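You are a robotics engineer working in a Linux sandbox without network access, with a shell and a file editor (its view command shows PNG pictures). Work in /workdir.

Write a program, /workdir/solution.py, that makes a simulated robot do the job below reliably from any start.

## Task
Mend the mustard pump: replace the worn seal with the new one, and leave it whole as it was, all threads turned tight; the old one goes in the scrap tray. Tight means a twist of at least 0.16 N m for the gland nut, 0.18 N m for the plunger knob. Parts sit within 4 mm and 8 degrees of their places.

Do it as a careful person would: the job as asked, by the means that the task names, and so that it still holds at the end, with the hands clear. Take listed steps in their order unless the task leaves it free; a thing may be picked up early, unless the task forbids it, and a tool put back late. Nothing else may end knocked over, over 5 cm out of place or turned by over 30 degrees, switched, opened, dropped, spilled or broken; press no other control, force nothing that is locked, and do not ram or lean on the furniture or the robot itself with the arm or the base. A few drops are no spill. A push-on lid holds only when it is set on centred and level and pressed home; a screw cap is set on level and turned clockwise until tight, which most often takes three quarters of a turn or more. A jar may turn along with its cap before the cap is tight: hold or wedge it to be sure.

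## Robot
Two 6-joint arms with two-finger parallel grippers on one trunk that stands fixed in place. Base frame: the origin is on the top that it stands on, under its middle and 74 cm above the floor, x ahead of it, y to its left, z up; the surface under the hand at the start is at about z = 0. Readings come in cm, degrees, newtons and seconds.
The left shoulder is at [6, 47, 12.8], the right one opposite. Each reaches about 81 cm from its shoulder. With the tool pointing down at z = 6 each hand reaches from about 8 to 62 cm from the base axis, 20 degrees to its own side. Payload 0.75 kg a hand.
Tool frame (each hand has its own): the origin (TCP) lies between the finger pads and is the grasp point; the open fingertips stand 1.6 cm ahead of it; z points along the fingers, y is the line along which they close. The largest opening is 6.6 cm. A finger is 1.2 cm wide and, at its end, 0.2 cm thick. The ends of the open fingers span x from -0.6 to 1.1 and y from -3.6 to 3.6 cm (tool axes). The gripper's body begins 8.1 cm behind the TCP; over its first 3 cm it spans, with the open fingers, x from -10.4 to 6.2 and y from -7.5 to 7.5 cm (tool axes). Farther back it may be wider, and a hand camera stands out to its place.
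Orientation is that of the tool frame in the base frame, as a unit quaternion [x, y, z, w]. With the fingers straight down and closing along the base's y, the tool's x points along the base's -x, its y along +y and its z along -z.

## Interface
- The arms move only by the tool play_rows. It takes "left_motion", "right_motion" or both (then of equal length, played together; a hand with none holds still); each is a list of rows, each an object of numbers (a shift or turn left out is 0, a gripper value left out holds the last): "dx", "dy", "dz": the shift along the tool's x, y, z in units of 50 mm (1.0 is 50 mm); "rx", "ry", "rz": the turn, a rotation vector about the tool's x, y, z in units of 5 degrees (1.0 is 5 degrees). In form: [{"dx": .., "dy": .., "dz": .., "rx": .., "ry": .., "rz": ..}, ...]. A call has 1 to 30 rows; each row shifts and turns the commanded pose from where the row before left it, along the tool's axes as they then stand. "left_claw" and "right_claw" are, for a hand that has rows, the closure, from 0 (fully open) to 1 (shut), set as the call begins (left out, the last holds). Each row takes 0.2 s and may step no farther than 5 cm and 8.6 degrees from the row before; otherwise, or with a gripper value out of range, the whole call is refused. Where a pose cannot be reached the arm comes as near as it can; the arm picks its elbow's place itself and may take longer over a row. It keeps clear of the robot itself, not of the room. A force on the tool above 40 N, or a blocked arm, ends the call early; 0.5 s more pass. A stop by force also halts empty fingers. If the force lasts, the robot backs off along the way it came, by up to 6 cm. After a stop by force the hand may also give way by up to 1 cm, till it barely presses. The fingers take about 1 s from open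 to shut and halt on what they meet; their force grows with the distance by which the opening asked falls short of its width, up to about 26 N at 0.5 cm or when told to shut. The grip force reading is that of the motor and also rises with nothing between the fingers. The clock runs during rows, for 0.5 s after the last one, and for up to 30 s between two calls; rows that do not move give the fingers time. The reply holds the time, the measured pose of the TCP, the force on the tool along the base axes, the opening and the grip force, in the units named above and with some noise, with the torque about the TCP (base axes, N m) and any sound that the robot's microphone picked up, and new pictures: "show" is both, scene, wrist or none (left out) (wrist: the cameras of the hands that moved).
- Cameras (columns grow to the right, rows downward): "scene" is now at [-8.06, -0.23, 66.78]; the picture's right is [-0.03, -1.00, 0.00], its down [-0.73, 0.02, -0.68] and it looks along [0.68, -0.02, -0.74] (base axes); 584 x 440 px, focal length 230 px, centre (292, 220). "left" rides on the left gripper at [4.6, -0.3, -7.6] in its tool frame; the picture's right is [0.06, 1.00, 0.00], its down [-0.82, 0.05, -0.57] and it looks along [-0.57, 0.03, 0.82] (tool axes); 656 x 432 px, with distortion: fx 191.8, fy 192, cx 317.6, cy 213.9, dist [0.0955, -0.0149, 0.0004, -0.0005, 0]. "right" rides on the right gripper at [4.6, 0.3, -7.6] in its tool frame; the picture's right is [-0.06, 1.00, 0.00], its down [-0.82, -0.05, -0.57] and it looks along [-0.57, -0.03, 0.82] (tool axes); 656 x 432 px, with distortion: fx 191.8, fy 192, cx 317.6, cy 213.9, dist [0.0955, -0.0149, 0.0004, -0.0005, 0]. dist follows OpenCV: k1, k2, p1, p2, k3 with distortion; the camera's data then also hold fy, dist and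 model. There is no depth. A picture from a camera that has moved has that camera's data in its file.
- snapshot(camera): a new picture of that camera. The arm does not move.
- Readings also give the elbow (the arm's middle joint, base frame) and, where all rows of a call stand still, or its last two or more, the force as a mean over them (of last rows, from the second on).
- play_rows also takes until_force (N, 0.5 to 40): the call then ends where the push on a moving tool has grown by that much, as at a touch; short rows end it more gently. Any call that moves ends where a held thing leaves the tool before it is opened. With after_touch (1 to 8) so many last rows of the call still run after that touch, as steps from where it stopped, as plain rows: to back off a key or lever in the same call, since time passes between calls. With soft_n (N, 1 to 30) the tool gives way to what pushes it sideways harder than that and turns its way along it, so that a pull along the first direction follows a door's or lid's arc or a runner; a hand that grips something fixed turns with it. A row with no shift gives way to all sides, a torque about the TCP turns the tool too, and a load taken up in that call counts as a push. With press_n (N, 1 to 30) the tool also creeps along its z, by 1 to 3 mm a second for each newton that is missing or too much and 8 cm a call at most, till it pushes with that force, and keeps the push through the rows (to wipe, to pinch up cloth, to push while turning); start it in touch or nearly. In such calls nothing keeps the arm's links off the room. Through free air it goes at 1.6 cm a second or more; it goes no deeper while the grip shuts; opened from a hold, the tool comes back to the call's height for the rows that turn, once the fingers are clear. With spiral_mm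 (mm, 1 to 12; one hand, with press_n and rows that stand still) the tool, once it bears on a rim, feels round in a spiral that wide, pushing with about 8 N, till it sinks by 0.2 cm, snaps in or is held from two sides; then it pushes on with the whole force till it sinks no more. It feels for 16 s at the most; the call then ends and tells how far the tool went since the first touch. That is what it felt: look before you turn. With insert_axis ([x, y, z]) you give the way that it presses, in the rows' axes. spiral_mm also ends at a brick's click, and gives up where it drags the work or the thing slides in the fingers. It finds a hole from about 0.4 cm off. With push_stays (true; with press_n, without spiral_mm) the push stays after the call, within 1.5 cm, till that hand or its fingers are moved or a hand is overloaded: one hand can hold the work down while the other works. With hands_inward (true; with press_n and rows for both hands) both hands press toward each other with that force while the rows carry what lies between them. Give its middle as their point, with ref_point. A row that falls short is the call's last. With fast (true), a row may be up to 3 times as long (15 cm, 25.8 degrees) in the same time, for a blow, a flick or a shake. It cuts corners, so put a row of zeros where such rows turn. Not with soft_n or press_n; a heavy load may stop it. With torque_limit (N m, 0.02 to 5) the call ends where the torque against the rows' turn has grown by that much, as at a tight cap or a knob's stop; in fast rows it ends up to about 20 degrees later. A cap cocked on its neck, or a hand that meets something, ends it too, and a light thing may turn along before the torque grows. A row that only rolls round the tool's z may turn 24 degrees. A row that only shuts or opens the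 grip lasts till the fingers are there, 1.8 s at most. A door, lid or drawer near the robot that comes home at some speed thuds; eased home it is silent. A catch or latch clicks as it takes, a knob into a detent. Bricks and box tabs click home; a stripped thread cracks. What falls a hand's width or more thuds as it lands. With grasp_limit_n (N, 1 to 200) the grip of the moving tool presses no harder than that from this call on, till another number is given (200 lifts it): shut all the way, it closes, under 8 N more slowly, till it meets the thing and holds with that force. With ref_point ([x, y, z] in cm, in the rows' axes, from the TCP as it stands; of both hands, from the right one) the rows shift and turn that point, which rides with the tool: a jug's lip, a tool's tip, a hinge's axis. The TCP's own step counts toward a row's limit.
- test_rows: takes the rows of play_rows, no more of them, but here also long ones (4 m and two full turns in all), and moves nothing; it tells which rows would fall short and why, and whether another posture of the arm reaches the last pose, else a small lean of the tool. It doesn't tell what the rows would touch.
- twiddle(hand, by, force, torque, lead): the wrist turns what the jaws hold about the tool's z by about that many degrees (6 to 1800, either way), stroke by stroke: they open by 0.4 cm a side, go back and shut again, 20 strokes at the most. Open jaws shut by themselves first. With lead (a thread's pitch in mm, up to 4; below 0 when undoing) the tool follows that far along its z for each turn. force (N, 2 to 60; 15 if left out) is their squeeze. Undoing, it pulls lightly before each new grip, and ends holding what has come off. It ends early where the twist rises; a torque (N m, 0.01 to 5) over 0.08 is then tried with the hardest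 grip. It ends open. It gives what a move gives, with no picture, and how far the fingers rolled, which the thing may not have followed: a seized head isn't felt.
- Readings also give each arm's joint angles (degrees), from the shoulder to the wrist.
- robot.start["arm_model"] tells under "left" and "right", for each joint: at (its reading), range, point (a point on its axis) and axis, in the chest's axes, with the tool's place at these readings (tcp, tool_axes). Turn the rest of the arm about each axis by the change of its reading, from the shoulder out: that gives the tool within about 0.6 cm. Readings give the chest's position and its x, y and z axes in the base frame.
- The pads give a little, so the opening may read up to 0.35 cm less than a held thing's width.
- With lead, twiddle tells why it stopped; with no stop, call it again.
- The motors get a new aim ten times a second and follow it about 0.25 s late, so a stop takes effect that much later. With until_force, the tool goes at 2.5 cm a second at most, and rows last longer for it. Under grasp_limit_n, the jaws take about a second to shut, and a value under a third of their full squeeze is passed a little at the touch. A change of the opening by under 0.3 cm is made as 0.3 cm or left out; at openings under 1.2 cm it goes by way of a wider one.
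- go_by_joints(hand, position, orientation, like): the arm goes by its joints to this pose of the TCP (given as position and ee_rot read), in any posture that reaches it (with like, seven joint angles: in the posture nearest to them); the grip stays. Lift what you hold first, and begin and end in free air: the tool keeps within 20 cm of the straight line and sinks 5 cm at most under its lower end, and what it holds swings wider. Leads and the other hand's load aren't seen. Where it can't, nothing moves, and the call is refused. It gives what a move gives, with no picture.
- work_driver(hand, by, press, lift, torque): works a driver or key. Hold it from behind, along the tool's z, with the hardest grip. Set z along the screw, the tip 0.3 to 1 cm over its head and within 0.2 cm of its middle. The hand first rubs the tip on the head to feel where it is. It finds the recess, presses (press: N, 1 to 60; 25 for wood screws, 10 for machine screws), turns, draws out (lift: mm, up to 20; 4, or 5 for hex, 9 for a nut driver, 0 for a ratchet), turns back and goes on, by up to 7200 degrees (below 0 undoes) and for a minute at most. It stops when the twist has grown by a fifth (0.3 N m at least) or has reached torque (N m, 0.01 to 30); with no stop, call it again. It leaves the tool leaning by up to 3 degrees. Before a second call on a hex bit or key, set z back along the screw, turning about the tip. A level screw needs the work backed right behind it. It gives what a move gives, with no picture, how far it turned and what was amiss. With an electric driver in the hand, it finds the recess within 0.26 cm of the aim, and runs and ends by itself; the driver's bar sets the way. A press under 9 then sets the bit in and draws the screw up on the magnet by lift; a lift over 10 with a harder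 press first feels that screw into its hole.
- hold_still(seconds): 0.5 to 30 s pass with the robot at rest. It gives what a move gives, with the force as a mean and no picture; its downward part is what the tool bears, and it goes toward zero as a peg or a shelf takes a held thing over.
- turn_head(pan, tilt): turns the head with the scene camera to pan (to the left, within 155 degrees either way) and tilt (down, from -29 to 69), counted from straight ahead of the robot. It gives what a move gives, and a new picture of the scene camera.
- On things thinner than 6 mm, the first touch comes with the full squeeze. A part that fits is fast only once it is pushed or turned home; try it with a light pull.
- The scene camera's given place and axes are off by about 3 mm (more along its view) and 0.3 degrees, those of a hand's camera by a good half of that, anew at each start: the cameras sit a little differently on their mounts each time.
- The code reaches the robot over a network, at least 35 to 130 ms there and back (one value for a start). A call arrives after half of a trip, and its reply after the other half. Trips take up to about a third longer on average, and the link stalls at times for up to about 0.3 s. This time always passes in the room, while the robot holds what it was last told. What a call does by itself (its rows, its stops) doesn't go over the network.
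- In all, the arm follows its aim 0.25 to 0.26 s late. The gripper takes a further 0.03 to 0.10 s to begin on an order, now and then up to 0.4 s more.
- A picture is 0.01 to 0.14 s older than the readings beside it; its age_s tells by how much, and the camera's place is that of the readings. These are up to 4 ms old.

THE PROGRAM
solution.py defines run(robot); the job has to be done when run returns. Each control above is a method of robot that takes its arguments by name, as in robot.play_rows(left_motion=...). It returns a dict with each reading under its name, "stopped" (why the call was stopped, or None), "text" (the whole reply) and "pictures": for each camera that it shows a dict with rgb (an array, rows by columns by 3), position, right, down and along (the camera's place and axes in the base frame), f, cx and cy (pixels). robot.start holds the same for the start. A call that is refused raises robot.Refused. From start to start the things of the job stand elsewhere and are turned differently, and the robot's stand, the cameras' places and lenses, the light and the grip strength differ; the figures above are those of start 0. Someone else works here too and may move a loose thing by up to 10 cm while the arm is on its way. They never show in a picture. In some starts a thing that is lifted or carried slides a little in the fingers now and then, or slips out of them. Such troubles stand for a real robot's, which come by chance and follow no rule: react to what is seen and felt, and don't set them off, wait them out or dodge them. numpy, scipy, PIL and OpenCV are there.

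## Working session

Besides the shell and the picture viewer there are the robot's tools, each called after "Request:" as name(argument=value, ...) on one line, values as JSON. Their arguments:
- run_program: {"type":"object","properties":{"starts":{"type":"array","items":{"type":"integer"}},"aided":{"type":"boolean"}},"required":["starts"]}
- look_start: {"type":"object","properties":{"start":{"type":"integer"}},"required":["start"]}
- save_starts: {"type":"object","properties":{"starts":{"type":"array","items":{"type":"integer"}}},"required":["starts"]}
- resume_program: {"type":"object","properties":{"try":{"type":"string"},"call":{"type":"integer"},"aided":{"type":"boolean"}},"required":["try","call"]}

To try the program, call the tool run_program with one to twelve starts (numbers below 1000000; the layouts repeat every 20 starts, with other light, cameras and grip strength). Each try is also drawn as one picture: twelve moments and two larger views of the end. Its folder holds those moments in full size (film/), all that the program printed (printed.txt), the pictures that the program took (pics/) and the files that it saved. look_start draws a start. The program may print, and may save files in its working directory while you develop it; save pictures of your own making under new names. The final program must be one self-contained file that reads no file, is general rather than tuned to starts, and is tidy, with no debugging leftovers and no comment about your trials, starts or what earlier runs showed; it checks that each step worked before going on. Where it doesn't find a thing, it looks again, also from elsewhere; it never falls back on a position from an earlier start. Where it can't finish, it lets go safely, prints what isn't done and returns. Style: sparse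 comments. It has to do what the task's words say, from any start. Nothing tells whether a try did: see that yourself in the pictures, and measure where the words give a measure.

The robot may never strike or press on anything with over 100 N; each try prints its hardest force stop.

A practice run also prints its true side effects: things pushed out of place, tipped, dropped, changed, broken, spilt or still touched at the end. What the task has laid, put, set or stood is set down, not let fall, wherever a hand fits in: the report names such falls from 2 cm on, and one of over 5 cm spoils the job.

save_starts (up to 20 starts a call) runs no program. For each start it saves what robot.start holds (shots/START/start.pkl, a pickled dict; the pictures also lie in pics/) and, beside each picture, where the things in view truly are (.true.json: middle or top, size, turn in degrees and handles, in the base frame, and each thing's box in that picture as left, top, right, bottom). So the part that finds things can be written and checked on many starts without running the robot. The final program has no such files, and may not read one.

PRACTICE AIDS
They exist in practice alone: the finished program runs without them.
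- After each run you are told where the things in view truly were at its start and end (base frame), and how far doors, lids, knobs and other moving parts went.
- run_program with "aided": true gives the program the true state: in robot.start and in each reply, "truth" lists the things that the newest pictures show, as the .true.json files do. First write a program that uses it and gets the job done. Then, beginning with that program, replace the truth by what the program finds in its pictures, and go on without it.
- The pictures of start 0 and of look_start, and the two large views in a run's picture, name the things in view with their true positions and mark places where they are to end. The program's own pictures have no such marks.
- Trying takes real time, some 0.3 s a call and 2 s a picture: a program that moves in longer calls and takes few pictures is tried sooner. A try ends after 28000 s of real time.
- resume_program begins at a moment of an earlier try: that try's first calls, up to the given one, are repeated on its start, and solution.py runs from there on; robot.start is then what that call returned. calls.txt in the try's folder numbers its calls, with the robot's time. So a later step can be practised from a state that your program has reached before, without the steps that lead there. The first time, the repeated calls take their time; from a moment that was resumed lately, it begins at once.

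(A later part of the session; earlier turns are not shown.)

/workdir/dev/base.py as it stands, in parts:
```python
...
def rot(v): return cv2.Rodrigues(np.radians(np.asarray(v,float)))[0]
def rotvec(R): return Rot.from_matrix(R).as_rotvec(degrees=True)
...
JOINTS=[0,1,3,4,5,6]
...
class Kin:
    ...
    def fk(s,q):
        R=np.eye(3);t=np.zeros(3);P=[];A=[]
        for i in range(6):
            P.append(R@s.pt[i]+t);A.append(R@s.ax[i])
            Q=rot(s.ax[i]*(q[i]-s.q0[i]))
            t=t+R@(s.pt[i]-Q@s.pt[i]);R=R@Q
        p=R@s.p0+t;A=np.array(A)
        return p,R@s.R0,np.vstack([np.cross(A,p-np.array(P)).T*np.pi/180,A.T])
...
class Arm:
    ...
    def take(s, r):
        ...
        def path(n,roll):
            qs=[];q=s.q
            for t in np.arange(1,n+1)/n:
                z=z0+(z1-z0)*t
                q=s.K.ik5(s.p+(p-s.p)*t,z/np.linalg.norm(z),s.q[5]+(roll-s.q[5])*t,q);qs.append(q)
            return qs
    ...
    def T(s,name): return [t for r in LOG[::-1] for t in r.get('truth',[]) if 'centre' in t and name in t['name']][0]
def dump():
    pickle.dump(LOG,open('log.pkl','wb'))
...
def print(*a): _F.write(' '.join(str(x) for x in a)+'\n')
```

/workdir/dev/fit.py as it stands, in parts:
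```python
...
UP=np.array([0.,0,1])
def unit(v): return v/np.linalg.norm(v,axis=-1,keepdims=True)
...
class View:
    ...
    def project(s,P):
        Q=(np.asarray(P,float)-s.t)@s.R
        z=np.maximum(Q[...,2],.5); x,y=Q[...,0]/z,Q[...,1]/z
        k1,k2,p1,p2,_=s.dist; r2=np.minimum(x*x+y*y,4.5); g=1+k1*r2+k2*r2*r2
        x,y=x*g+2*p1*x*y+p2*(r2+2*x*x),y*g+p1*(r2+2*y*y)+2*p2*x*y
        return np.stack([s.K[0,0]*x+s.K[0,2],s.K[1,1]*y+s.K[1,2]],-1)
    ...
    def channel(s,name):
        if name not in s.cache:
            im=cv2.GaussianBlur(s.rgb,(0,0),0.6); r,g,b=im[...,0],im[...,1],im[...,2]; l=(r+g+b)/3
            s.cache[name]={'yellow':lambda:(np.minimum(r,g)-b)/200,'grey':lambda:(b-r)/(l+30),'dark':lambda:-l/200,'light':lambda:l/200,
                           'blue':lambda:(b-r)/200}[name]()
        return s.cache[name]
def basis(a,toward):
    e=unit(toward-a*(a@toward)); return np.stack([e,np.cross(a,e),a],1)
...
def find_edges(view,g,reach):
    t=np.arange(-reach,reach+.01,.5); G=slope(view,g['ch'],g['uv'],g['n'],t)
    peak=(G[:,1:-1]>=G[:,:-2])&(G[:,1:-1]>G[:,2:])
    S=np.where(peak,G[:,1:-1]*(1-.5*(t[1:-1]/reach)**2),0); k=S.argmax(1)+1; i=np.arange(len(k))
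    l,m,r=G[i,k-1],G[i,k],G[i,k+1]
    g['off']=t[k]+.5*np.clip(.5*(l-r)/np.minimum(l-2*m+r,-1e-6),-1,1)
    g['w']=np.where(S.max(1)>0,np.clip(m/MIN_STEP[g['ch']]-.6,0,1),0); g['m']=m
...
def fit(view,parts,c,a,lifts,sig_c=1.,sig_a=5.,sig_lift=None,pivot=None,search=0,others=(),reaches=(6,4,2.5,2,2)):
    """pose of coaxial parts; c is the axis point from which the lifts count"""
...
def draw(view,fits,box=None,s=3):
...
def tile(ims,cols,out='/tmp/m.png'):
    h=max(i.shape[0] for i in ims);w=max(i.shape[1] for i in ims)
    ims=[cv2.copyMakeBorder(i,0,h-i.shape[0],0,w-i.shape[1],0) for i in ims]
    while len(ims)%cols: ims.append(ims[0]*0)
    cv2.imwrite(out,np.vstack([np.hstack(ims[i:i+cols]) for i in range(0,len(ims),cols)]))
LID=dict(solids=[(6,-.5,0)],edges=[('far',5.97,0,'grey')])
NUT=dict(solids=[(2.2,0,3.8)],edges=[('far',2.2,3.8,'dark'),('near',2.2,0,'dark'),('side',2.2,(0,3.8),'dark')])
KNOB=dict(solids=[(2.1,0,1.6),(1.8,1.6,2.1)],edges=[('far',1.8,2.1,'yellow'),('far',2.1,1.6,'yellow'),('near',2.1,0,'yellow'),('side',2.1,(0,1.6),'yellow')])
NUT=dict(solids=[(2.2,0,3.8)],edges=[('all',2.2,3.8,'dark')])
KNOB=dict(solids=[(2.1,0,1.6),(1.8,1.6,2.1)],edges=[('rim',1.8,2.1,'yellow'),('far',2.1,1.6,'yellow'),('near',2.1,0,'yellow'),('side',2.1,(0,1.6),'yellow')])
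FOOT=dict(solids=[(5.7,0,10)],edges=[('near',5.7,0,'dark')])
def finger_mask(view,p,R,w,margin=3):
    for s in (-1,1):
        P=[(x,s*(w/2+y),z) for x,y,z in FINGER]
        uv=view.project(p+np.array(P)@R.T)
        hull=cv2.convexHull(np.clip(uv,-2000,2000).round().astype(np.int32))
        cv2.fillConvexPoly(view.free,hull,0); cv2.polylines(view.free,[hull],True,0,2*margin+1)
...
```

View /tmp/m.png

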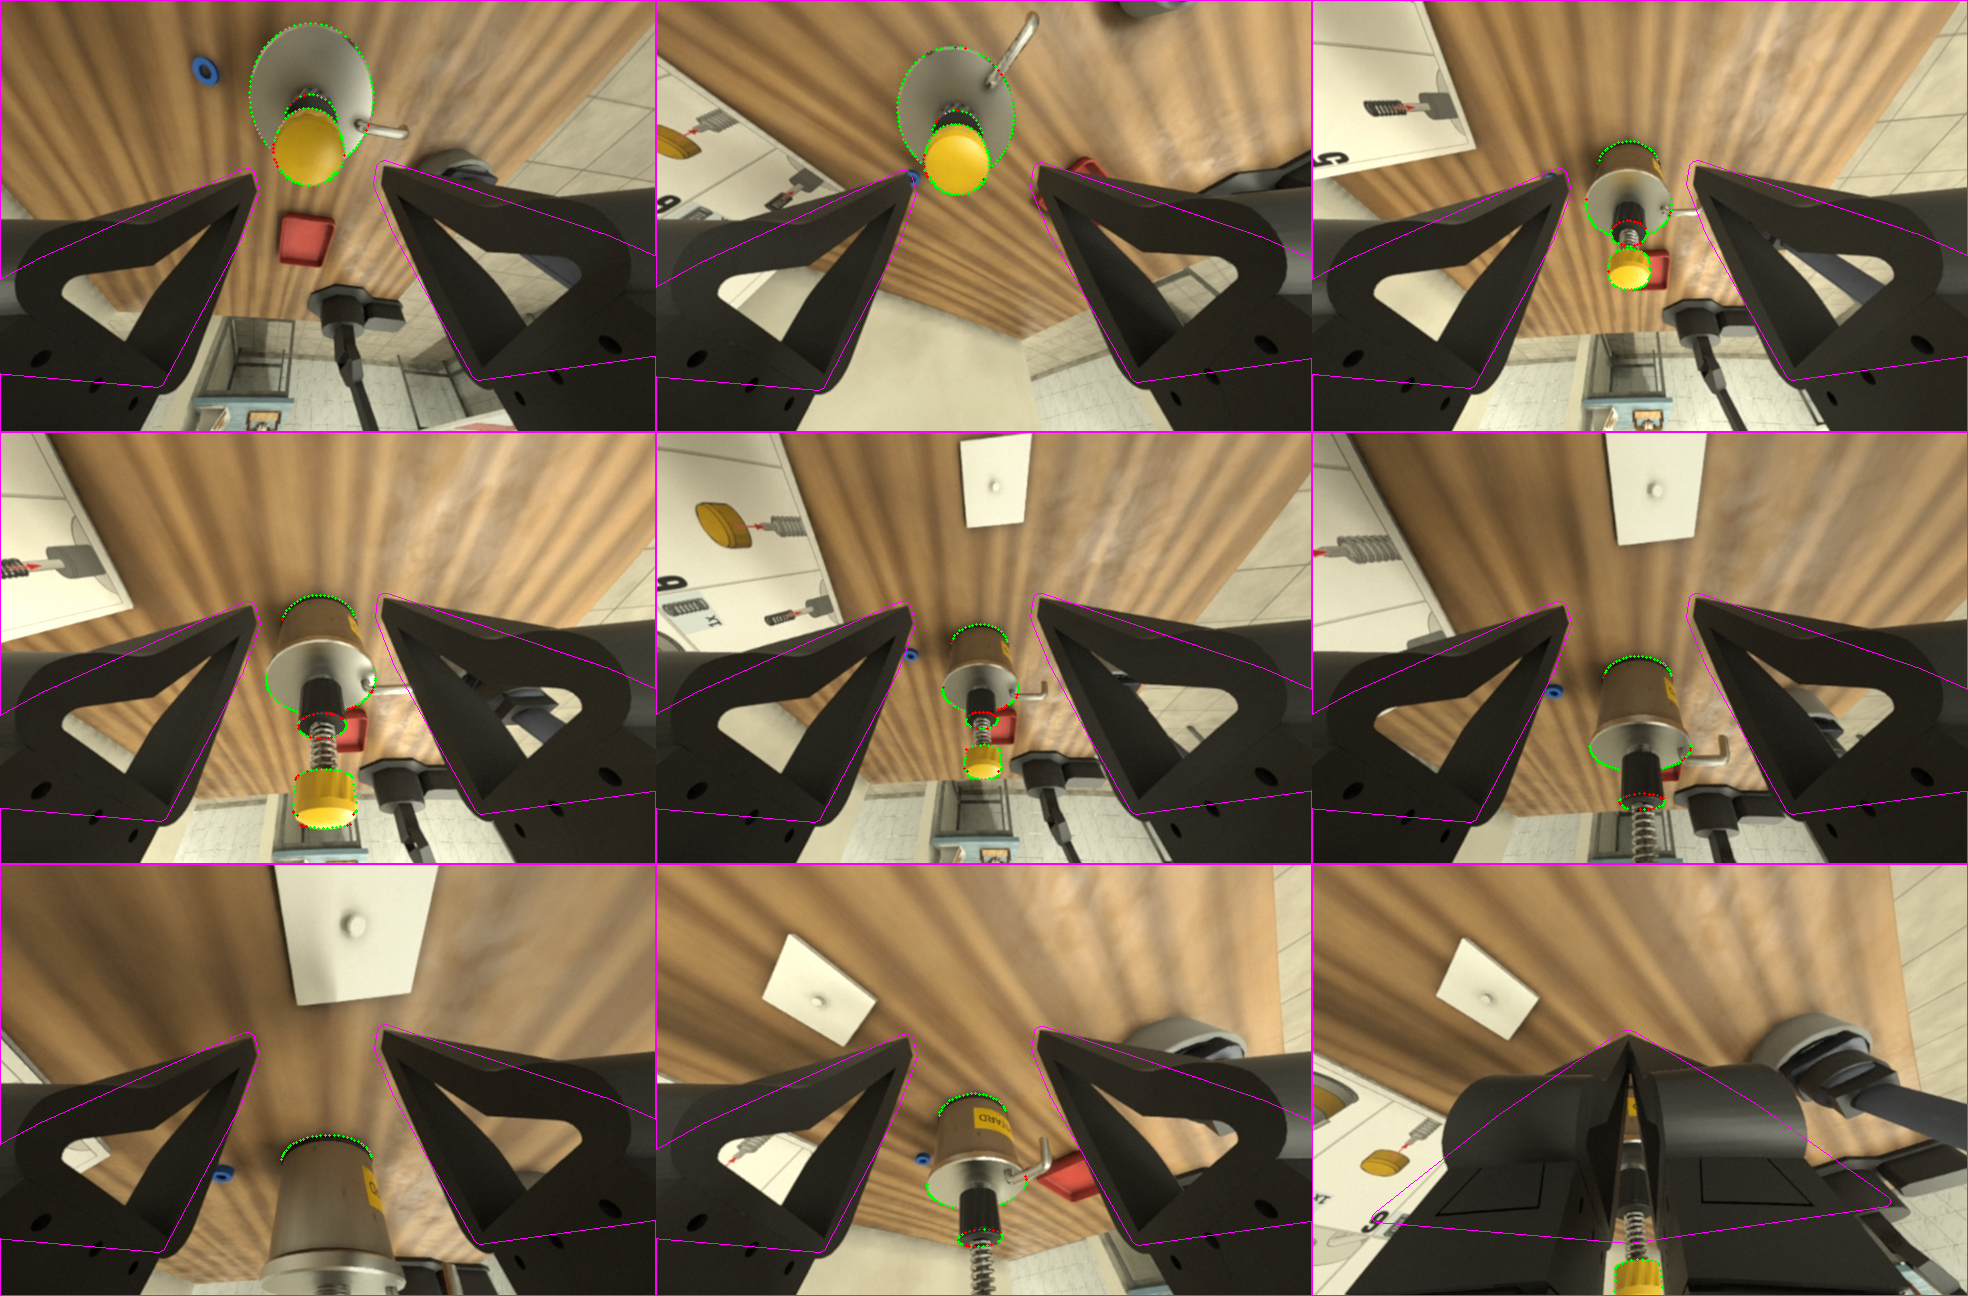

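```bash
cd /workdir && cat > dev/ba.py <<'E'
import sys; sys.path.insert(0,'/workdir/dev')
from fit import *
import pickle,os
os.chdir('/tmp')
exec(open('/workdir/dev/base.py').read().split("_F=open")[0])
np.set_printoptions(precision=3, suppress=True, linewidth=170)
from scipy.optimize import least_squares
RUNS=(('014_start3',[24.5,-8,0],'right'),('014_start8',[29.5,-3,0],'right'),('014_start11',[29.5,-3,0],'right'),('014_start2',[29.5,2,0],'left'))
NUT2=dict(solids=[(2.2,0,3.8)],edges=[('far',2.2,3.8,'dark'),('near',2.2,0,'dark'),('side',2.2,(0,3.8),'dark')])
H=[0,10.5,11.5,19.3]
def collect():
    D=[]
    for run,c0,side in RUNS:
        L=pickle.load(open(f'/workdir/runs/{run}/log.pkl','rb')); obs=[]
        class Rb: start=L[0]
        A=Arm(Rb,side)
        for i,r in enumerate(L):
            if side not in r.get('pictures',{}) or i<2 or r[side+'_grip_width']<6: continue
            A.take(r); v=View(r['pictures'][side]); p=np.array(r[side+'_position']); R=Rot.from_quat(r[side+'_ee_rot']).as_matrix()
            finger_mask(v,p,R,r[side+'_grip_width'])
            top=np.hypot(*(p-c0)[:2])<3
            f=fit(v,[FOOT,LID,NUT if top else NUT2,KNOB],np.array(c0,float),UP,H,search=25,pivot=15)
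            if f is None or f.share[1]<.6: continue
            G=f.groups; cat=lambda k:np.concatenate([g[k] for g in G])[f.good]
            tag=np.concatenate([[g['part']*10+g['edge']+(5 if top and g['part']==2 else 0)]*len(g['n']) for g in G])[f.good]
            v.rgb=v.pic=v.cache=v.free=None
            obs.append(dict(i=i,q=A.q.copy(),p=p,R=R,v=v,mR=R.T@v.R,mt=R.T@(v.t-p),P=cat('P'),N=cat('N'),n=cat('n'),uv=cat('uv')+cat('n')*cat('off')[:,None],tag=tag,top=top,f=(f.c,f.a)))
        D.append(dict(K=A.K,obs=obs,c=np.array(c0,float),name=run))
    return D
if __name__=='__main__':
    D=collect(); pickle.dump(D,open('/tmp/ba.pkl','wb')); print([len(d['obs']) for d in D])
    for d in D: print(np.mean([o['mt'] for o in d['obs']],0),np.std([o['mt'] for o in d['obs']],0),Rot.from_matrix(d['obs'][0]['mR']).as_euler('zyx',degrees=True), d['K'].pt, d['K'].ax)
E
python3 dev/ba.py
```

```text
[33, 33, 33, 33]
[ 4.687  0.297 -7.571] [0.058 0.059 0.013] [ 94.138 -35.042   2.333] [[  6.   -47.     8.  ]
 [  6.   -47.    12.8 ]
 [ 10.59 -41.71  42.57]
 [ 22.34 -28.16  51.45]
 [ 28.21 -21.39  55.88]
 [ 28.12 -21.49  45.41]] [[ 0.     0.     1.   ]
 [-0.755  0.655  0.   ]
 [-0.755  0.655  0.   ]
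 [ 0.587  0.677  0.444]
 [-0.756  0.655  0.   ]
 [-0.009 -0.01  -1.   ]]
[ 4.682  0.324 -7.564] [0.08  0.084 0.015] [ 94.245 -35.032   2.417] [[  6.   -47.     8.  ]
 [  6.   -47.    12.8 ]
 [ 13.03 -34.86  39.98]
 [ 21.93 -19.48  49.15]
 [ 26.38 -11.78  53.73]
 [ 26.29 -11.93  43.26]] [[ 0.     0.     1.   ]
 [-0.866  0.501  0.   ]
 [-0.866  0.501  0.   ]
 [ 0.445  0.769  0.458]
 [-0.866  0.501  0.   ]
 [-0.008 -0.014 -1.   ]]
[ 4.674  0.235 -7.569] [0.063 0.05  0.015] [ 93.938 -35.035   2.331] [[  6.   -47.     8.  ]
 [  6.   -47.    12.8 ]
 [ 13.56 -33.9   39.39]
 [ 22.35 -18.69  48.94]
 [ 26.74 -11.08  53.72]
 [ 26.65 -11.2   43.25]] [[ 0.     0.     1.   ]
 [-0.866  0.5    0.   ]
 [-0.866  0.5    0.   ]
 [ 0.439  0.761  0.478]
 [-0.866  0.499  0.002]
 [-0.008 -0.012 -1.   ]]
[ 4.671 -0.266 -7.554] [0.043 0.037 0.016] [ 85.75  -35.079  -2.359] [[ 6.   47.    8.  ]
 [ 6.   47.   12.8 ]
 [12.28 39.62 41.81]
 [24.16 25.66 49.8 ]
 [30.1  18.68 53.8 ]
 [29.99 18.78 43.33]] [[ 0.     0.    -1.   ]
 [ 0.762  0.648  0.   ]
 [ 0.762  0.648  0.   ]
 [-0.594  0.698 -0.4  ]
 [ 0.762  0.647 -0.002]
 [ 0.011 -0.01   1.   ]]
```

```bash
cd /workdir && cat > dev/ba2.py <<'E'
from ba import *
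D=pickle.load(open('/tmp/ba.pkl','rb'))
def chain(K,q):
    R=np.eye(3);t=np.zeros(3);P=[];A=[]
    for i in range(6):
        P.append(R@K.pt[i]+t);A.append(R@K.ax[i])
        Q=rot(K.ax[i]*(q[i]-K.q0[i])); t=t+R@(K.pt[i]-Q@K.pt[i]);R=R@Q
    return np.array(P),np.array(A),R@K.p0+t,R@K.R0
for d in D:
    for o in d['obs']:
        P,A,p,R=chain(d['K'],o['q']); o['P6'],o['A6'],o['Rk'],o['pk']=P,A,R,p
        m=[(P[2],1,1.0),(P[4],2,0.8),(p+R@[0,0,-11],5,1.0)]
        o['tau']=np.array([sum(w*np.cross(c-P[j],-UP)@A[j] for c,k,w in m if k>=j) for j in range(6)])/50
        o['tx']=np.array([np.cross(R[:,0],-UP)@A[j] for j in range(6)])
SH=['foot r','lid r','lid z','nut r','nut zb','nut zt','k r1','k z1','k r2','k z2','k z0','bias y','bias g','bias d','f']
sh_sig=np.array([.3,.2,.7,.1,.1,.1,.05,.3,.3,.05,.05,.5,.5,.5,.0001])
PS=['dq']*6+['mt']*3+['mr']*3+['sag']*4+['tx']*2+['base']*3+['f']+['tool']*2
ps_sig=np.r_[[2.]*6,[.3]*3,[.25]*3,[1.,1,1,1],[.5,.5],[.03]*3,[.0001],[.001]*2]
import sys
for a in sys.argv[1:]:
    k,v=a.split('='); ps_sig[[i for i,n in enumerate(PS) if n==k]]=float(v)
def cam(o,x):
    dq=x[:6].copy(); dq[1:5]+=x[12:16]*o['tau'][1:5]; dq[3:5]+=x[16:18]*o['tx'][3:5]
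    R=np.eye(3);t=np.zeros(3)
    for j in range(6):
        Q=rot(o['A6'][j]*dq[j]); t=t+R@(o['P6'][j]-Q@o['P6'][j]);R=R@Q
    Q=rot(o['Rk'][:,:2]@x[22:24]); t=t+R@(o['pk']-Q@o['pk']);R=R@Q
    v=o['v']; return R@v.R@rot(x[9:12]),R@(v.t+o['Rk']@x[6:9])+t+x[18:21]
def res1(d,s,x):
    out=[]
    for o in d['obs']:
        R,t=cam(o,x); tag=o['tag']; P=o['P'].copy(); part=tag//10
        dr=np.zeros(40);dz=np.zeros(40);b=np.zeros(40)
        dr[0]=s[0];dr[10]=s[1];dz[10]=s[2];dr[20:30]=s[3];dz[21]=s[4];dz[[20,25]]=s[5]
        dr[30]=s[8];dz[30]=s[9];dr[31:34]=s[6];dz[31]=s[7];dz[32]=s[10]
        b[30:]=s[11];b[10]=s[12];b[0]=b[20:30]=s[13]
        P=P+o['N']*dr[tag,None]+UP*(dz[tag]+np.array(H)[part])[:,None]
        W=d['c']+P@basis(UP,t-d['c']).T
        v=o['v'];sv=v.R,v.t;v.R,v.t=R,t;uv=v.project(W);v.R,v.t=sv
        uv=uv+(uv-v.K[:2,2])*(s[14]+x[21])
        out.append(((uv-o['uv'])*o['n']).sum(1)+b[tag])
    return out
s=np.zeros(len(SH));X=np.zeros((len(D),len(PS)))
for it in range(6):
    n=len(s)+X.size;Hs=np.diag(np.r_[sh_sig,np.tile(ps_sig,len(D))]**-2.);g=Hs@np.r_[s,X.ravel()]
    for k,d in enumerate(D):
        f=lambda z:np.concatenate(res1(d,z[:len(s)],z[len(s):]));z=np.r_[s,X[k]];r=f(z)
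        J=np.stack([(f(z+1e-4*e)-r)/1e-4 for e in np.eye(len(z))],1);w=1/(1+(r/(1 if it>1 else 20))**2)/2
        ix=np.r_[:len(s),len(s)+k*len(PS)+np.arange(len(PS))]
        Hs[np.ix_(ix,ix)]+=(J.T*w)@J;g[ix]+=(J.T*w)@r
    dx=-np.linalg.solve(Hs,g);s+=dx[:len(s)];X+=dx[len(s):].reshape(X.shape)
sd=np.sqrt(np.diag(np.linalg.inv(Hs)))
print({k:(round(a,3),round(b,3)) for k,a,b in zip(SH,s.tolist(),sd.tolist())})
for k,d in enumerate(D):
    x=X[k];print(d['name'],'dq',x[:6],'mt',x[6:9],'mr',x[9:12],'\n  sag',x[12:16],'tx',x[16:18],'base',x[18:21],x[21:]);print('  rms',np.array([np.sqrt((r**2).mean()) for r in res1(d,s,x)]).round(1))
print('sd',sd[len(s):len(s)+len(PS)])
pickle.dump((s,X),open('/tmp/ba_out.pkl','wb'))
E
cd dev; time python3 ba2.py
```

```text
{'foot r': (0.009, 0.033), 'lid r': (0.019, 0.019), 'lid z': (-0.084, 0.033), 'nut r': (-0.064, 0.014), 'nut zb': (0.021, 0.03), 'nut zt': (0.02, 0.029), 'k r1': (-0.056, 0.011), 'k z1': (0.099, 0.027), 'k r2': (0.088, 0.012), 'k z2': (-0.089, 0.027), 'k z0': (0.055, 0.025), 'bias y': (-0.02, 0.157), 'bias g': (-0.094, 0.189), 'bias d': (0.052, 0.162), 'f': (0.0, 0.0)}
014_start3 dq [-0.23  -0.777  1.642  2.489 -2.124 -0.174] mt [ 0.051  0.024 -0.113] mr [ 0.227 -0.086 -0.045] 
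  sag [-0.056 -0.922  1.225 -0.506] tx [0.352 0.343] base [-0.029 -0.062 -0.01 ] [0. 0. 0.]
  rms [0.4 0.4 0.3 0.3 0.4 0.3 0.3 0.4 0.5 0.4 0.3 0.5 0.3 0.3 0.3 0.5 0.6 0.4 0.3 0.4 0.3 0.3 0.4 0.3 0.4 0.5 0.5 0.4 0.8 0.7 0.8 0.5 1.2]
014_start8 dq [ 0.813 -0.253  0.527 -0.103 -1.662 -1.393] mt [ 0.184  0.015 -0.048] mr [-0.044  0.185  0.108] 
  sag [-0.053 -0.551  0.853 -0.053] tx [0.235 0.229] base [-0.022 -0.041 -0.012] [-0. -0. -0.]
  rms [0.4 0.3 0.3 0.3 0.5 0.4 0.3 0.4 0.4 0.4 0.4 0.4 0.3 0.3 0.8 1.  0.4 0.4 0.6 0.4 0.4 0.6 0.4 0.4 0.4 7.4 0.5 3.7 0.6 0.7 0.7 0.4 0.5]
014_start11 dq [ 1.298  0.68   0.692 -2.063 -0.99  -2.049] mt [ 0.048 -0.05  -0.311] mr [-0.556 -0.027 -0.062] 
  sag [-0.107 -0.627 -0.61  -0.545] tx [-0.148 -0.147] base [0.02  0.038 0.013] [-0.  0. -0.]
  rms [0.5 0.4 0.5 0.7 0.4 0.5 0.4 0.4 0.5 0.4 0.3 0.7 0.5 0.6 0.3 0.4 0.3 0.5 0.3 0.4 0.4 0.4 0.5 0.7 0.5 0.5 0.5 0.5 0.6 0.5 0.8 0.7 1.2]
014_start2 dq [-0.436  0.175  1.156  1.731 -0.163  0.936] mt [ 0.379 -0.055 -0.641] mr [-0.22   0.145  0.095] 
  sag [-0.063 -0.919  1.665  2.322] tx [0.04  0.042] base [-0.02   0.038 -0.035] [ 0. -0. -0.]
  rms [0.4 0.4 0.4 0.5 0.7 0.4 0.3 0.8 0.4 0.4 0.3 0.4 0.3 0.4 0.3 0.9 0.5 0.6 0.3 0.6 0.7 0.4 0.4 0.3 0.7 0.4 0.4 0.5 0.4 0.5 0.5 0.5 1.1]
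sd [0.044 0.131 0.46  0.029 0.099 0.252 0.041 0.022 0.06  0.163 0.144 0.203 0.05  0.41  0.727 0.801 0.166 0.162 0.029 0.028 0.029 0.    0.001 0.001]
real	0m22.364s
user	0m24.949s
sys	0m0.080s
```

```bash
cd /workdir && ls runs/014_start3/pics | tail -9 | tr '\n' ' '; python3 - <<'E'
import cv2,numpy as np,glob
fs=sorted(glob.glob('runs/014_start3/pics/*right.png'))[-5:]
ims=[]
for f in fs[:3]+fs[4:]:
    a=cv2.imread(f)[150:300,190:450].astype(np.float32)/255
    ims.append(cv2.resize((a**.6*255).astype(np.uint8),None,fx=3.5,fy=3.5,interpolation=cv2.INTER_CUBIC))
cv2.imwrite('/tmp/m.png',np.vstack([np.hstack(ims[:2]),np.hstack(ims[2:])]))
E
```

```text
052_right.png 055_right.json 055_right.png 056_right.json 056_right.png 057_right.json 057_right.png 059_right.json 059_right.png 
```

View /tmp/m.png

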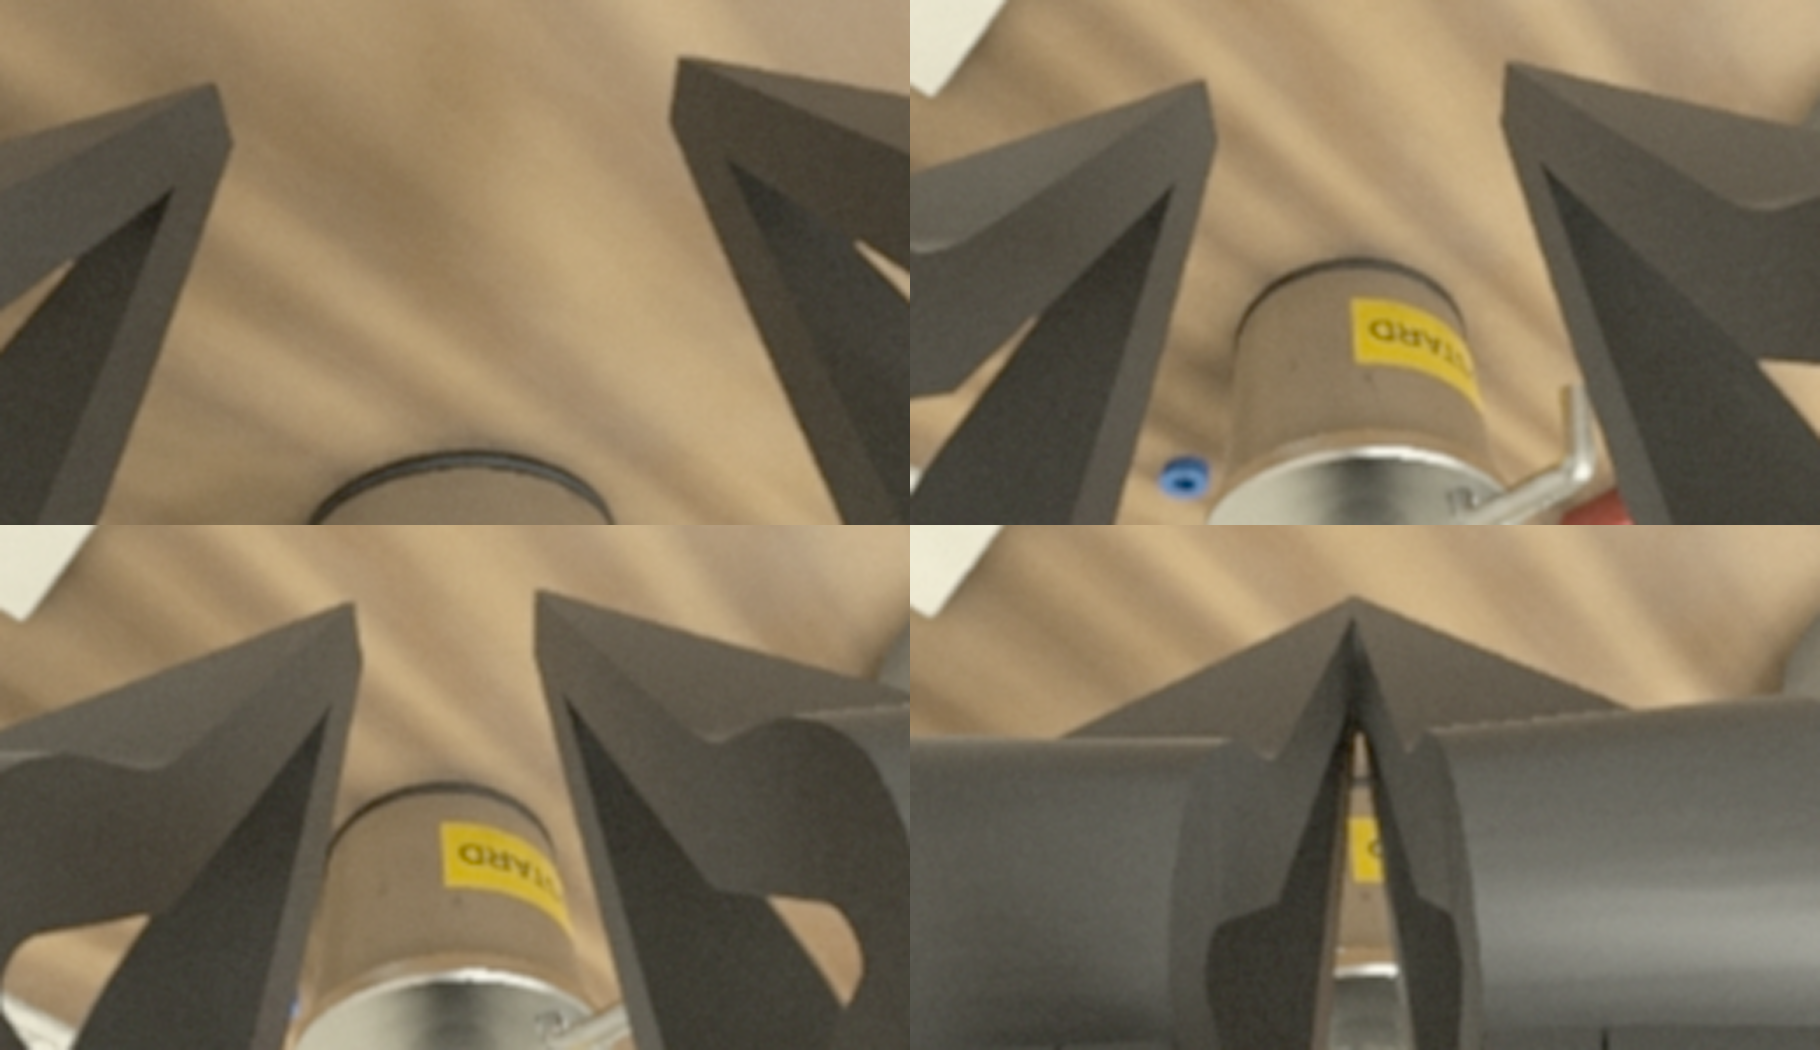

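```bash
cd /workdir && cat > dev/fing.py <<'E'
from ba import *
MOUNT={'left':(np.array([4.66,-.28,-7.57]),Rot.from_euler('zyx',(85.8,-35,-2.42),degrees=True).as_matrix()),
       'right':(np.array([4.66,.28,-7.57]),Rot.from_euler('zyx',(94.2,-35,2.42),degrees=True).as_matrix())}
sets={}
def add(key,r,side):
    v=View(r['pictures'][side],MOUNT[side][1],MOUNT[side][0]); v.channel('dark'); v.rgb=None
    w=r[side+'_grip_width']; sets.setdefault((key,side),[]).append((v,w))
for s in range(20):
    r=pickle.load(open(f'/workdir/shots/{s}/start.pkl','rb'))
    for side in MOUNT: add(s,r,side)
for run,c0,side in RUNS:
    L=pickle.load(open(f'/workdir/runs/{run}/log.pkl','rb'))
    for r in L[-7:-1]:
        if side in r.get('pictures',{}): add(int(run[9:]),r,side)
def pts(g,w):
    V=np.array([[g[0],g[1],-1.5],g[2:5],g[5:8],[g[8],g[9],-3]]);P=[];T=[]
    for s in (-1,1):
        U=(V+[0,w/2,0])*[1,s,1]
        for a,b,n in ((0,1,16),(1,2,8),(2,3,20)):
            t=np.linspace(0,1,n+4)[2:-2,None];P.append(U[a]+(U[b]-U[a])*t);T.append(np.tile(s*(U[b]-U[a]),(n,1)))
    return np.concatenate(P),np.concatenate(T)
g=np.array([1.2,1.7,.9,0,1.6,-.1,0,1.6,-.7,.05]);M={k:np.zeros(3) for k in sets}
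gs=np.array([1,1,.3,.2,.3,.3,.2,.3,.5,.3]);g0=g.copy()
for reach in (10,10,8,6,4,3,2,2,2):
    n=10+3*len(sets);Hs=np.diag(np.r_[gs,[.2]*(n-10)]**-2.);gr=Hs@np.r_[g-g0,np.concatenate(list(M.values()))];rms={}
    for k,(key,vs) in enumerate(sets.items()):
        for v,w in vs:
            w=6.6 if w>6.5 else w
            P,T=pts(g,w);uv=v.project(P-M[key]);t=unit(v.project(P+.001*T-M[key])-uv);nn=np.stack([t[:,1],-t[:,0]],1)*-1
            if 'sg' not in globals(): sg=1 if nn[:16,1].mean()<0 else -1
            nn*=sg;G=dict(ch='dark',uv=uv,n=nn);find_edges(v,G,reach)
            f=lambda z:((v.project(pts(z[:10],w)[0]-z[10:])-uv)*nn).sum(1)-G['off'];z=np.r_[g,M[key]];r=f(z)
            J=np.stack([(f(z+1e-4*e)-r)/1e-4 for e in np.eye(13)],1);ww=G['w']/(1+(r/(reach/4))**2)
            ix=np.r_[:10,10+3*k+np.arange(3)];Hs[np.ix_(ix,ix)]+=(J.T*ww)@J;gr[ix]+=(J.T*ww)@r
            rms.setdefault(key,[]).append(round(float(np.median(np.abs(r))),2))
    dx=-np.linalg.solve(Hs,gr);g+=dx[:10]
    for k,key in enumerate(sets): M[key]+=dx[10+3*k:13+3*k]
print(g, np.sqrt(np.diag(np.linalg.inv(Hs)))[:13])
for key in sets:
    if key[0] in (0,2,3,8,11,10): print(key,M[key],rms[key],[w for v,w in sets[key]])
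A=np.array(list(M.values()));print(A.mean(0),A.std(0),max(max(r) for r in rms.values()))
E
cd dev; python3 fing.py; python3 - <<'E'
from ba import *
# nominal mount from the steady readings
for run,c0,side in RUNS:
    L=pickle.load(open(f'/workdir/runs/{run}/log.pkl','rb'))
    Rm=Rot.from_euler('zyx',(85.8,-35,-2.42) if side=='left' else (94.2,-35,2.42),degrees=True).as_matrix()
    T=[];E=[]
    for r in L:
        if side in r.get('pictures',{}):
            v=View(r['pictures'][side]);R=v.R@Rm.T;T.append(R.T@(v.t-r[side+'_position']));E.append(Rot.from_matrix(Rot.from_quat(r[side+'_ee_rot']).as_matrix().T@v.R))
    print(np.mean(T,0),np.std(T,0),Rot.concatenate(E).mean().as_euler('zyx',degrees=True),Rot.concatenate(E).as_euler('zyx',degrees=True).std(0))
print(r['pictures'][side].keys(),[r['pictures'][side][k] for k in ('position','right','f','cx','dist')])
E
```

```text
[ 1.507  1.635  0.928  0.014  1.712 -0.08  -0.01   1.646 -1.762  0.454] [0.035 0.061 0.035 0.012 0.049 0.034 0.008 0.04  0.039 0.011 0.032 0.007 0.041]
(0, 'left') [ 0.093  0.102 -0.16 ] [0.13] [6.6]
(0, 'right') [-0.037 -0.148 -0.082] [0.18] [6.6]
(2, 'left') [ 0.365 -0.014 -0.41 ] [0.08, 0.09, 0.1, 0.13, 0.1, 0.12] [6.6, 6.6, 6.6, 4.32, 2.6, 2.0]
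(2, 'right') [ 0.025 -0.206 -0.061] [0.08] [6.6]
(3, 'left') [-0.192  0.079  0.191] [0.12] [6.6]
(3, 'right') [0.    0.012 0.014] [0.11, 0.08, 0.1, 0.07, 0.11, 0.13] [6.6, 6.6, 6.6, 4.31, 2.6, 2.01]
(8, 'left') [-0.233  0.125  0.039] [0.11] [6.6]
(8, 'right') [ 0.133  0.03  -0.219] [0.11, 0.09, 0.1, 0.09, 0.08, 0.1] [6.6, 6.6, 6.6, 4.3, 2.6, 2.0]
(10, 'left') [ 0.099 -0.163 -0.005] [0.09] [6.6]
(10, 'right') [-0.151  0.014  0.071] [0.28] [6.6]
(11, 'left') [0.029 0.029 0.253] [0.13] [6.61]
(11, 'right') [ 0.059 -0.05  -0.151] [0.09, 0.07, 0.07, 0.13, 0.14, 0.17] [6.61, 6.61, 6.61, 4.29, 2.58, 2.01]
[ 0.003  0.003 -0.004] [0.176 0.111 0.179] 0.28
[ 4.682  0.313 -7.577] [0.056 0.058 0.012] [ 94.145 -35.066   2.329] [0.05  0.075 0.077]
[ 4.693  0.325 -7.566] [0.079 0.084 0.013] [ 94.282 -34.994   2.452] [0.064 0.058 0.069]
[ 4.678  0.241 -7.568] [0.068 0.053 0.015] [ 94.023 -34.991   2.337] [0.069 0.075 0.091]
[ 4.671 -0.264 -7.558] [0.039 0.035 0.014] [ 85.774 -35.024  -2.413] [0.053 0.049 0.056]
dict_keys(['position', 'right', 'down', 'along', 'f', 'cx', 'cy', 'fy', 'dist', 'model', 'age_s', 'rgb']) [array([13.4 , 20.93, 24.12]), array([ 0.722,  0.692, -0.006]), 191.8, 317.6, array([ 0.096, -0.015,  0.   , -0.001,  0.   ])]
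```

```bash
cd /workdir/dev; python3 - <<'E'
from ba import *
for run,c0,side in RUNS:
    L=pickle.load(open(f'/workdir/runs/{run}/log.pkl','rb')); K=Kin(L[0],side)
    Rm=Rot.from_euler('zyx',(85.8,-35,-2.42) if side=='left' else (94.2,-35,2.42),degrees=True).as_matrix()
    A=[];b=[];b2=[];e=[];e2=[];e3=[]
    for r in L:
        if side in r.get('pictures',{}):
            v=View(r['pictures'][side]);R=Rot.from_quat(r[side+'_ee_rot']).as_matrix();p,Rk,_=K.fk(np.array(r[side+'_joint angles'])[JOINTS])
            A.append(np.c_[R,np.eye(3)]);b.append(v.t-r[side+'_position']);b2.append(r[side+'_position']-p)
            e.append(rotvec(v.R@Rm.T@R.T));e2.append(rotvec(R@Rk.T))
    A=np.vstack(A)
    for name,y in (('cam-p',b),('p-fk',b2),('camR-R',e),('R-fk',e2)):
        y=np.concatenate(y);x=np.linalg.solve(A.T@A+1e-6*np.eye(6),A.T@y);print(run,name,'tool',x[:3],'base',x[3:],'res',(A@x-y).reshape(-1,3).std(0))
print(L[0]['arm_model']['left'])
E
```

```text
014_start3 cam-p tool [ 4.653  0.275 -7.462] base [-0.084 -0.023  0.11 ] res [0.02  0.016 0.01 ]
014_start3 p-fk tool [-0.012  0.009 -0.046] base [-0.002 -0.007 -0.036] res [0.021 0.018 0.032]
014_start3 camR-R tool [-0.01  -0.047 -0.066] base [ 0.084  0.049 -0.018] res [0.035 0.046 0.041]
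014_start3 R-fk tool [-0.003  0.012 -0.059] base [ 0.015  0.005 -0.073] res [0.063 0.051 0.061]
014_start8 cam-p tool [ 4.644  0.28  -7.607] base [-0.128 -0.011 -0.041] res [0.017 0.017 0.013]
014_start8 p-fk tool [ 0.007 -0.004  0.001] base [ 0.002  0.007 -0.003] res [0.025 0.019 0.028]
014_start8 camR-R tool [-0.002 -0.018  0.21 ] base [-0.014  0.044  0.143] res [0.044 0.051 0.053]
014_start8 R-fk tool [-0.017 -0.015  0.139] base [-0.008  0.008  0.152] res [0.065 0.066 0.066]
014_start11 cam-p tool [ 4.647  0.277 -7.624] base [ 0.031 -0.084 -0.054] res [0.017 0.02  0.014]
014_start11 p-fk tool [-0.001  0.004  0.06 ] base [ 0.003 -0.009  0.062] res [0.023 0.016 0.036]
014_start11 camR-R tool [-0.03  -0.03  -0.078] base [-0.109 -0.017  0.067] res [0.042 0.046 0.058]
014_start11 R-fk tool [0.034 0.006 0.042] base [0.002 0.028 0.046] res [0.059 0.055 0.065]
014_start2 cam-p tool [ 4.647 -0.277 -7.537] base [-0.014  0.055  0.019] res [0.017 0.016 0.015]
014_start2 p-fk tool [-0.009 -0.01  -0.093] base [-0.003 -0.    -0.096] res [0.024 0.017 0.03 ]
014_start2 camR-R tool [ 0.005 -0.034 -0.171] base [-0.007  0.034 -0.151] res [0.044 0.045 0.044]
014_start2 R-fk tool [-0.003  0.018  0.115] base [-0.021 -0.008  0.119] res [0.066 0.059 0.052]
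{'at': [49.6, 7.24, 0.01, 59.21, 0.13, 114.39, 49.4], 'range': [[-175.0, 175.0], [-104.0, 70.0], [0.0, 0.0], [2.0, 178.0], [-175.0, 175.0], [-105.0, 126.0], [-175.0, 175.0]], 'point': [[6.0, 47.0, -4.8], [6.0, 47.0, 0.0], [6.0, 47.0, 0.0], [12.28, 39.62, 29.01], [24.16, 25.66, 37.0], [30.1, 18.68, 41.0], [29.99, 18.78, 30.53]], 'axis': [[0.0, 0.0, -1.0], [0.7615, 0.6481, 0.0], [0.0, 0.0, 0.0], [0.7615, 0.6481, 0.0], [-0.5941, 0.6981, -0.3995], [0.7621, 0.6474, -0.002], [0.011, -0.0098, 0.9999]], 'slides': [False, False, False, False, False, False, False], 'tcp': [29.89, 18.88, 21.03], 'tool_axes': [[-0.9999, 0.0036, 0.0103], [0.0037, 0.9999, 0.0098], [-0.0102, 0.0098, -0.9999]]}
```

```bash
cd /workdir/dev; python3 - <<'E'
s=open('ba.py').read()
s=s.replace("A.take(r); v=View(r['pictures'][side]); p=np.array(r[side+'_position']); R=Rot.from_quat(r[side+'_ee_rot']).as_matrix()",
"A.take(r); p,R=A.p,A.R; v=View(r['pictures'][side],R@MOUNT[side][1],p+R@(MOUNT[side][0]+FM[run]))")
s=s.replace("def collect():","""MOUNT={'left':(np.array([4.66,-.28,-7.57]),Rot.from_euler('zyx',(85.8,-35,-2.42),degrees=True).as_matrix()),
       'right':(np.array([4.66,.28,-7.57]),Rot.from_euler('zyx',(94.2,-35,2.42),degrees=True).as_matrix())}
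FM={'014_start3':[0,.012,.014],'014_start8':[.133,.03,-.219],'014_start11':[.059,-.05,-.151],'014_start2':[.365,-.014,-.41]}
BAD=[]
def collect():""")
s=s.replace("if f is None or f.share[1]<.6: continue","if f is None or f.share[1]<.6: continue\n            if run[-1]=='8' and len(obs) in (14,15,25,27): BAD.append(draw(v,[f],(170,0,470,330),1))")
s=s.replace("D=collect();","D=collect(); tile(BAD,4);")
s=s.replace(", d['K'].pt, d['K'].ax","")
open('ba.py','w').write(s)
E
python3 ba.py >/dev/null; python3 ba2.py mt=0.2 sag=1.5
```

```text
{'foot r': (0.014, 0.033), 'lid r': (0.026, 0.019), 'lid z': (-0.072, 0.033), 'nut r': (-0.059, 0.014), 'nut zb': (0.032, 0.03), 'nut zt': (0.034, 0.029), 'k r1': (-0.054, 0.011), 'k z1': (0.107, 0.027), 'k r2': (0.089, 0.012), 'k z2': (-0.077, 0.027), 'k z0': (0.071, 0.026), 'bias y': (-0.028, 0.157), 'bias g': (-0.153, 0.189), 'bias d': (-0.001, 0.161), 'f': (0.0, 0.0)}
014_start3 dq [-0.167 -1.032  1.935  2.568 -2.138 -0.154] mt [ 0.042  0.009 -0.082] mr [ 0.244 -0.071 -0.054] 
  sag [-0.008 -1.08   1.549 -1.031] tx [0.377 0.366] base [-0.026 -0.054 -0.003] [0. 0. 0.]
  rms [0.4 0.4 0.4 0.5 0.4 0.4 0.3 0.4 0.4 0.4 0.3 0.5 0.3 0.4 0.3 0.4 0.3 0.3 0.4 0.3 0.3 0.3 0.4 0.4 0.4 0.4 0.5 0.4 0.7 0.7 0.7 0.5 1.3]
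014_start8 dq [ 0.931 -0.299  0.393 -0.075 -1.558 -1.336] mt [ 0.051 -0.026  0.174] mr [-0.063  0.199  0.119] 
  sag [-0.05  -0.416  2.154  1.882] tx [0.262 0.259] base [-0.036 -0.066 -0.028] [ 0. -0. -0.]
  rms [0.4 0.4 0.4 0.4 0.8 0.5 0.3 0.4 0.4 0.5 0.3 0.4 0.3 0.3 1.  1.1 0.4 0.4 0.3 0.5 0.4 0.5 0.4 0.4 0.4 7.4 0.5 3.5 0.6 0.5 0.6 0.4 0.6]
014_start11 dq [ 1.215  0.656  0.558 -2.101 -0.816 -2.131] mt [-0.032  0.011 -0.147] mr [-0.652 -0.01  -0.05 ] 
  sag [-0.102 -0.541 -1.727  0.464] tx [-0.219 -0.205] base [0.012 0.023 0.004] [-0.  0. -0.]
  rms [0.4 0.4 0.5 0.9 0.4 0.4 0.4 0.3 0.4 0.4 0.4 0.9 0.4 0.6 0.3 0.3 0.3 0.5 0.3 0.3 0.4 0.5 0.3 0.6 0.6 0.6 0.5 0.6 0.7 0.6 0.7 0.7 1.2]
014_start2 dq [-0.454  0.074  1.5    1.751 -0.115  0.94 ] mt [-0.001 -0.04  -0.158] mr [-0.25   0.151  0.095] 
  sag [-0.069 -1.198  3.826  3.97 ] tx [0.016 0.053] base [-0.024  0.047 -0.033] [ 0. -0. -0.]
  rms [0.4 0.5 0.5 0.4 0.5 0.3 0.4 0.7 0.4 0.4 0.4 0.4 0.5 0.4 0.4 0.8 0.4 0.5 0.4 0.5 0.6 0.4 0.3 0.3 0.7 0.3 0.4 0.4 0.4 0.4 0.4 0.6 0.7]
sd [0.044 0.131 0.487 0.029 0.104 0.251 0.041 0.022 0.065 0.161 0.144 0.203 0.05  0.444 0.869 1.011 0.164 0.16  0.03  0.028 0.029 0.    0.001 0.001]
```

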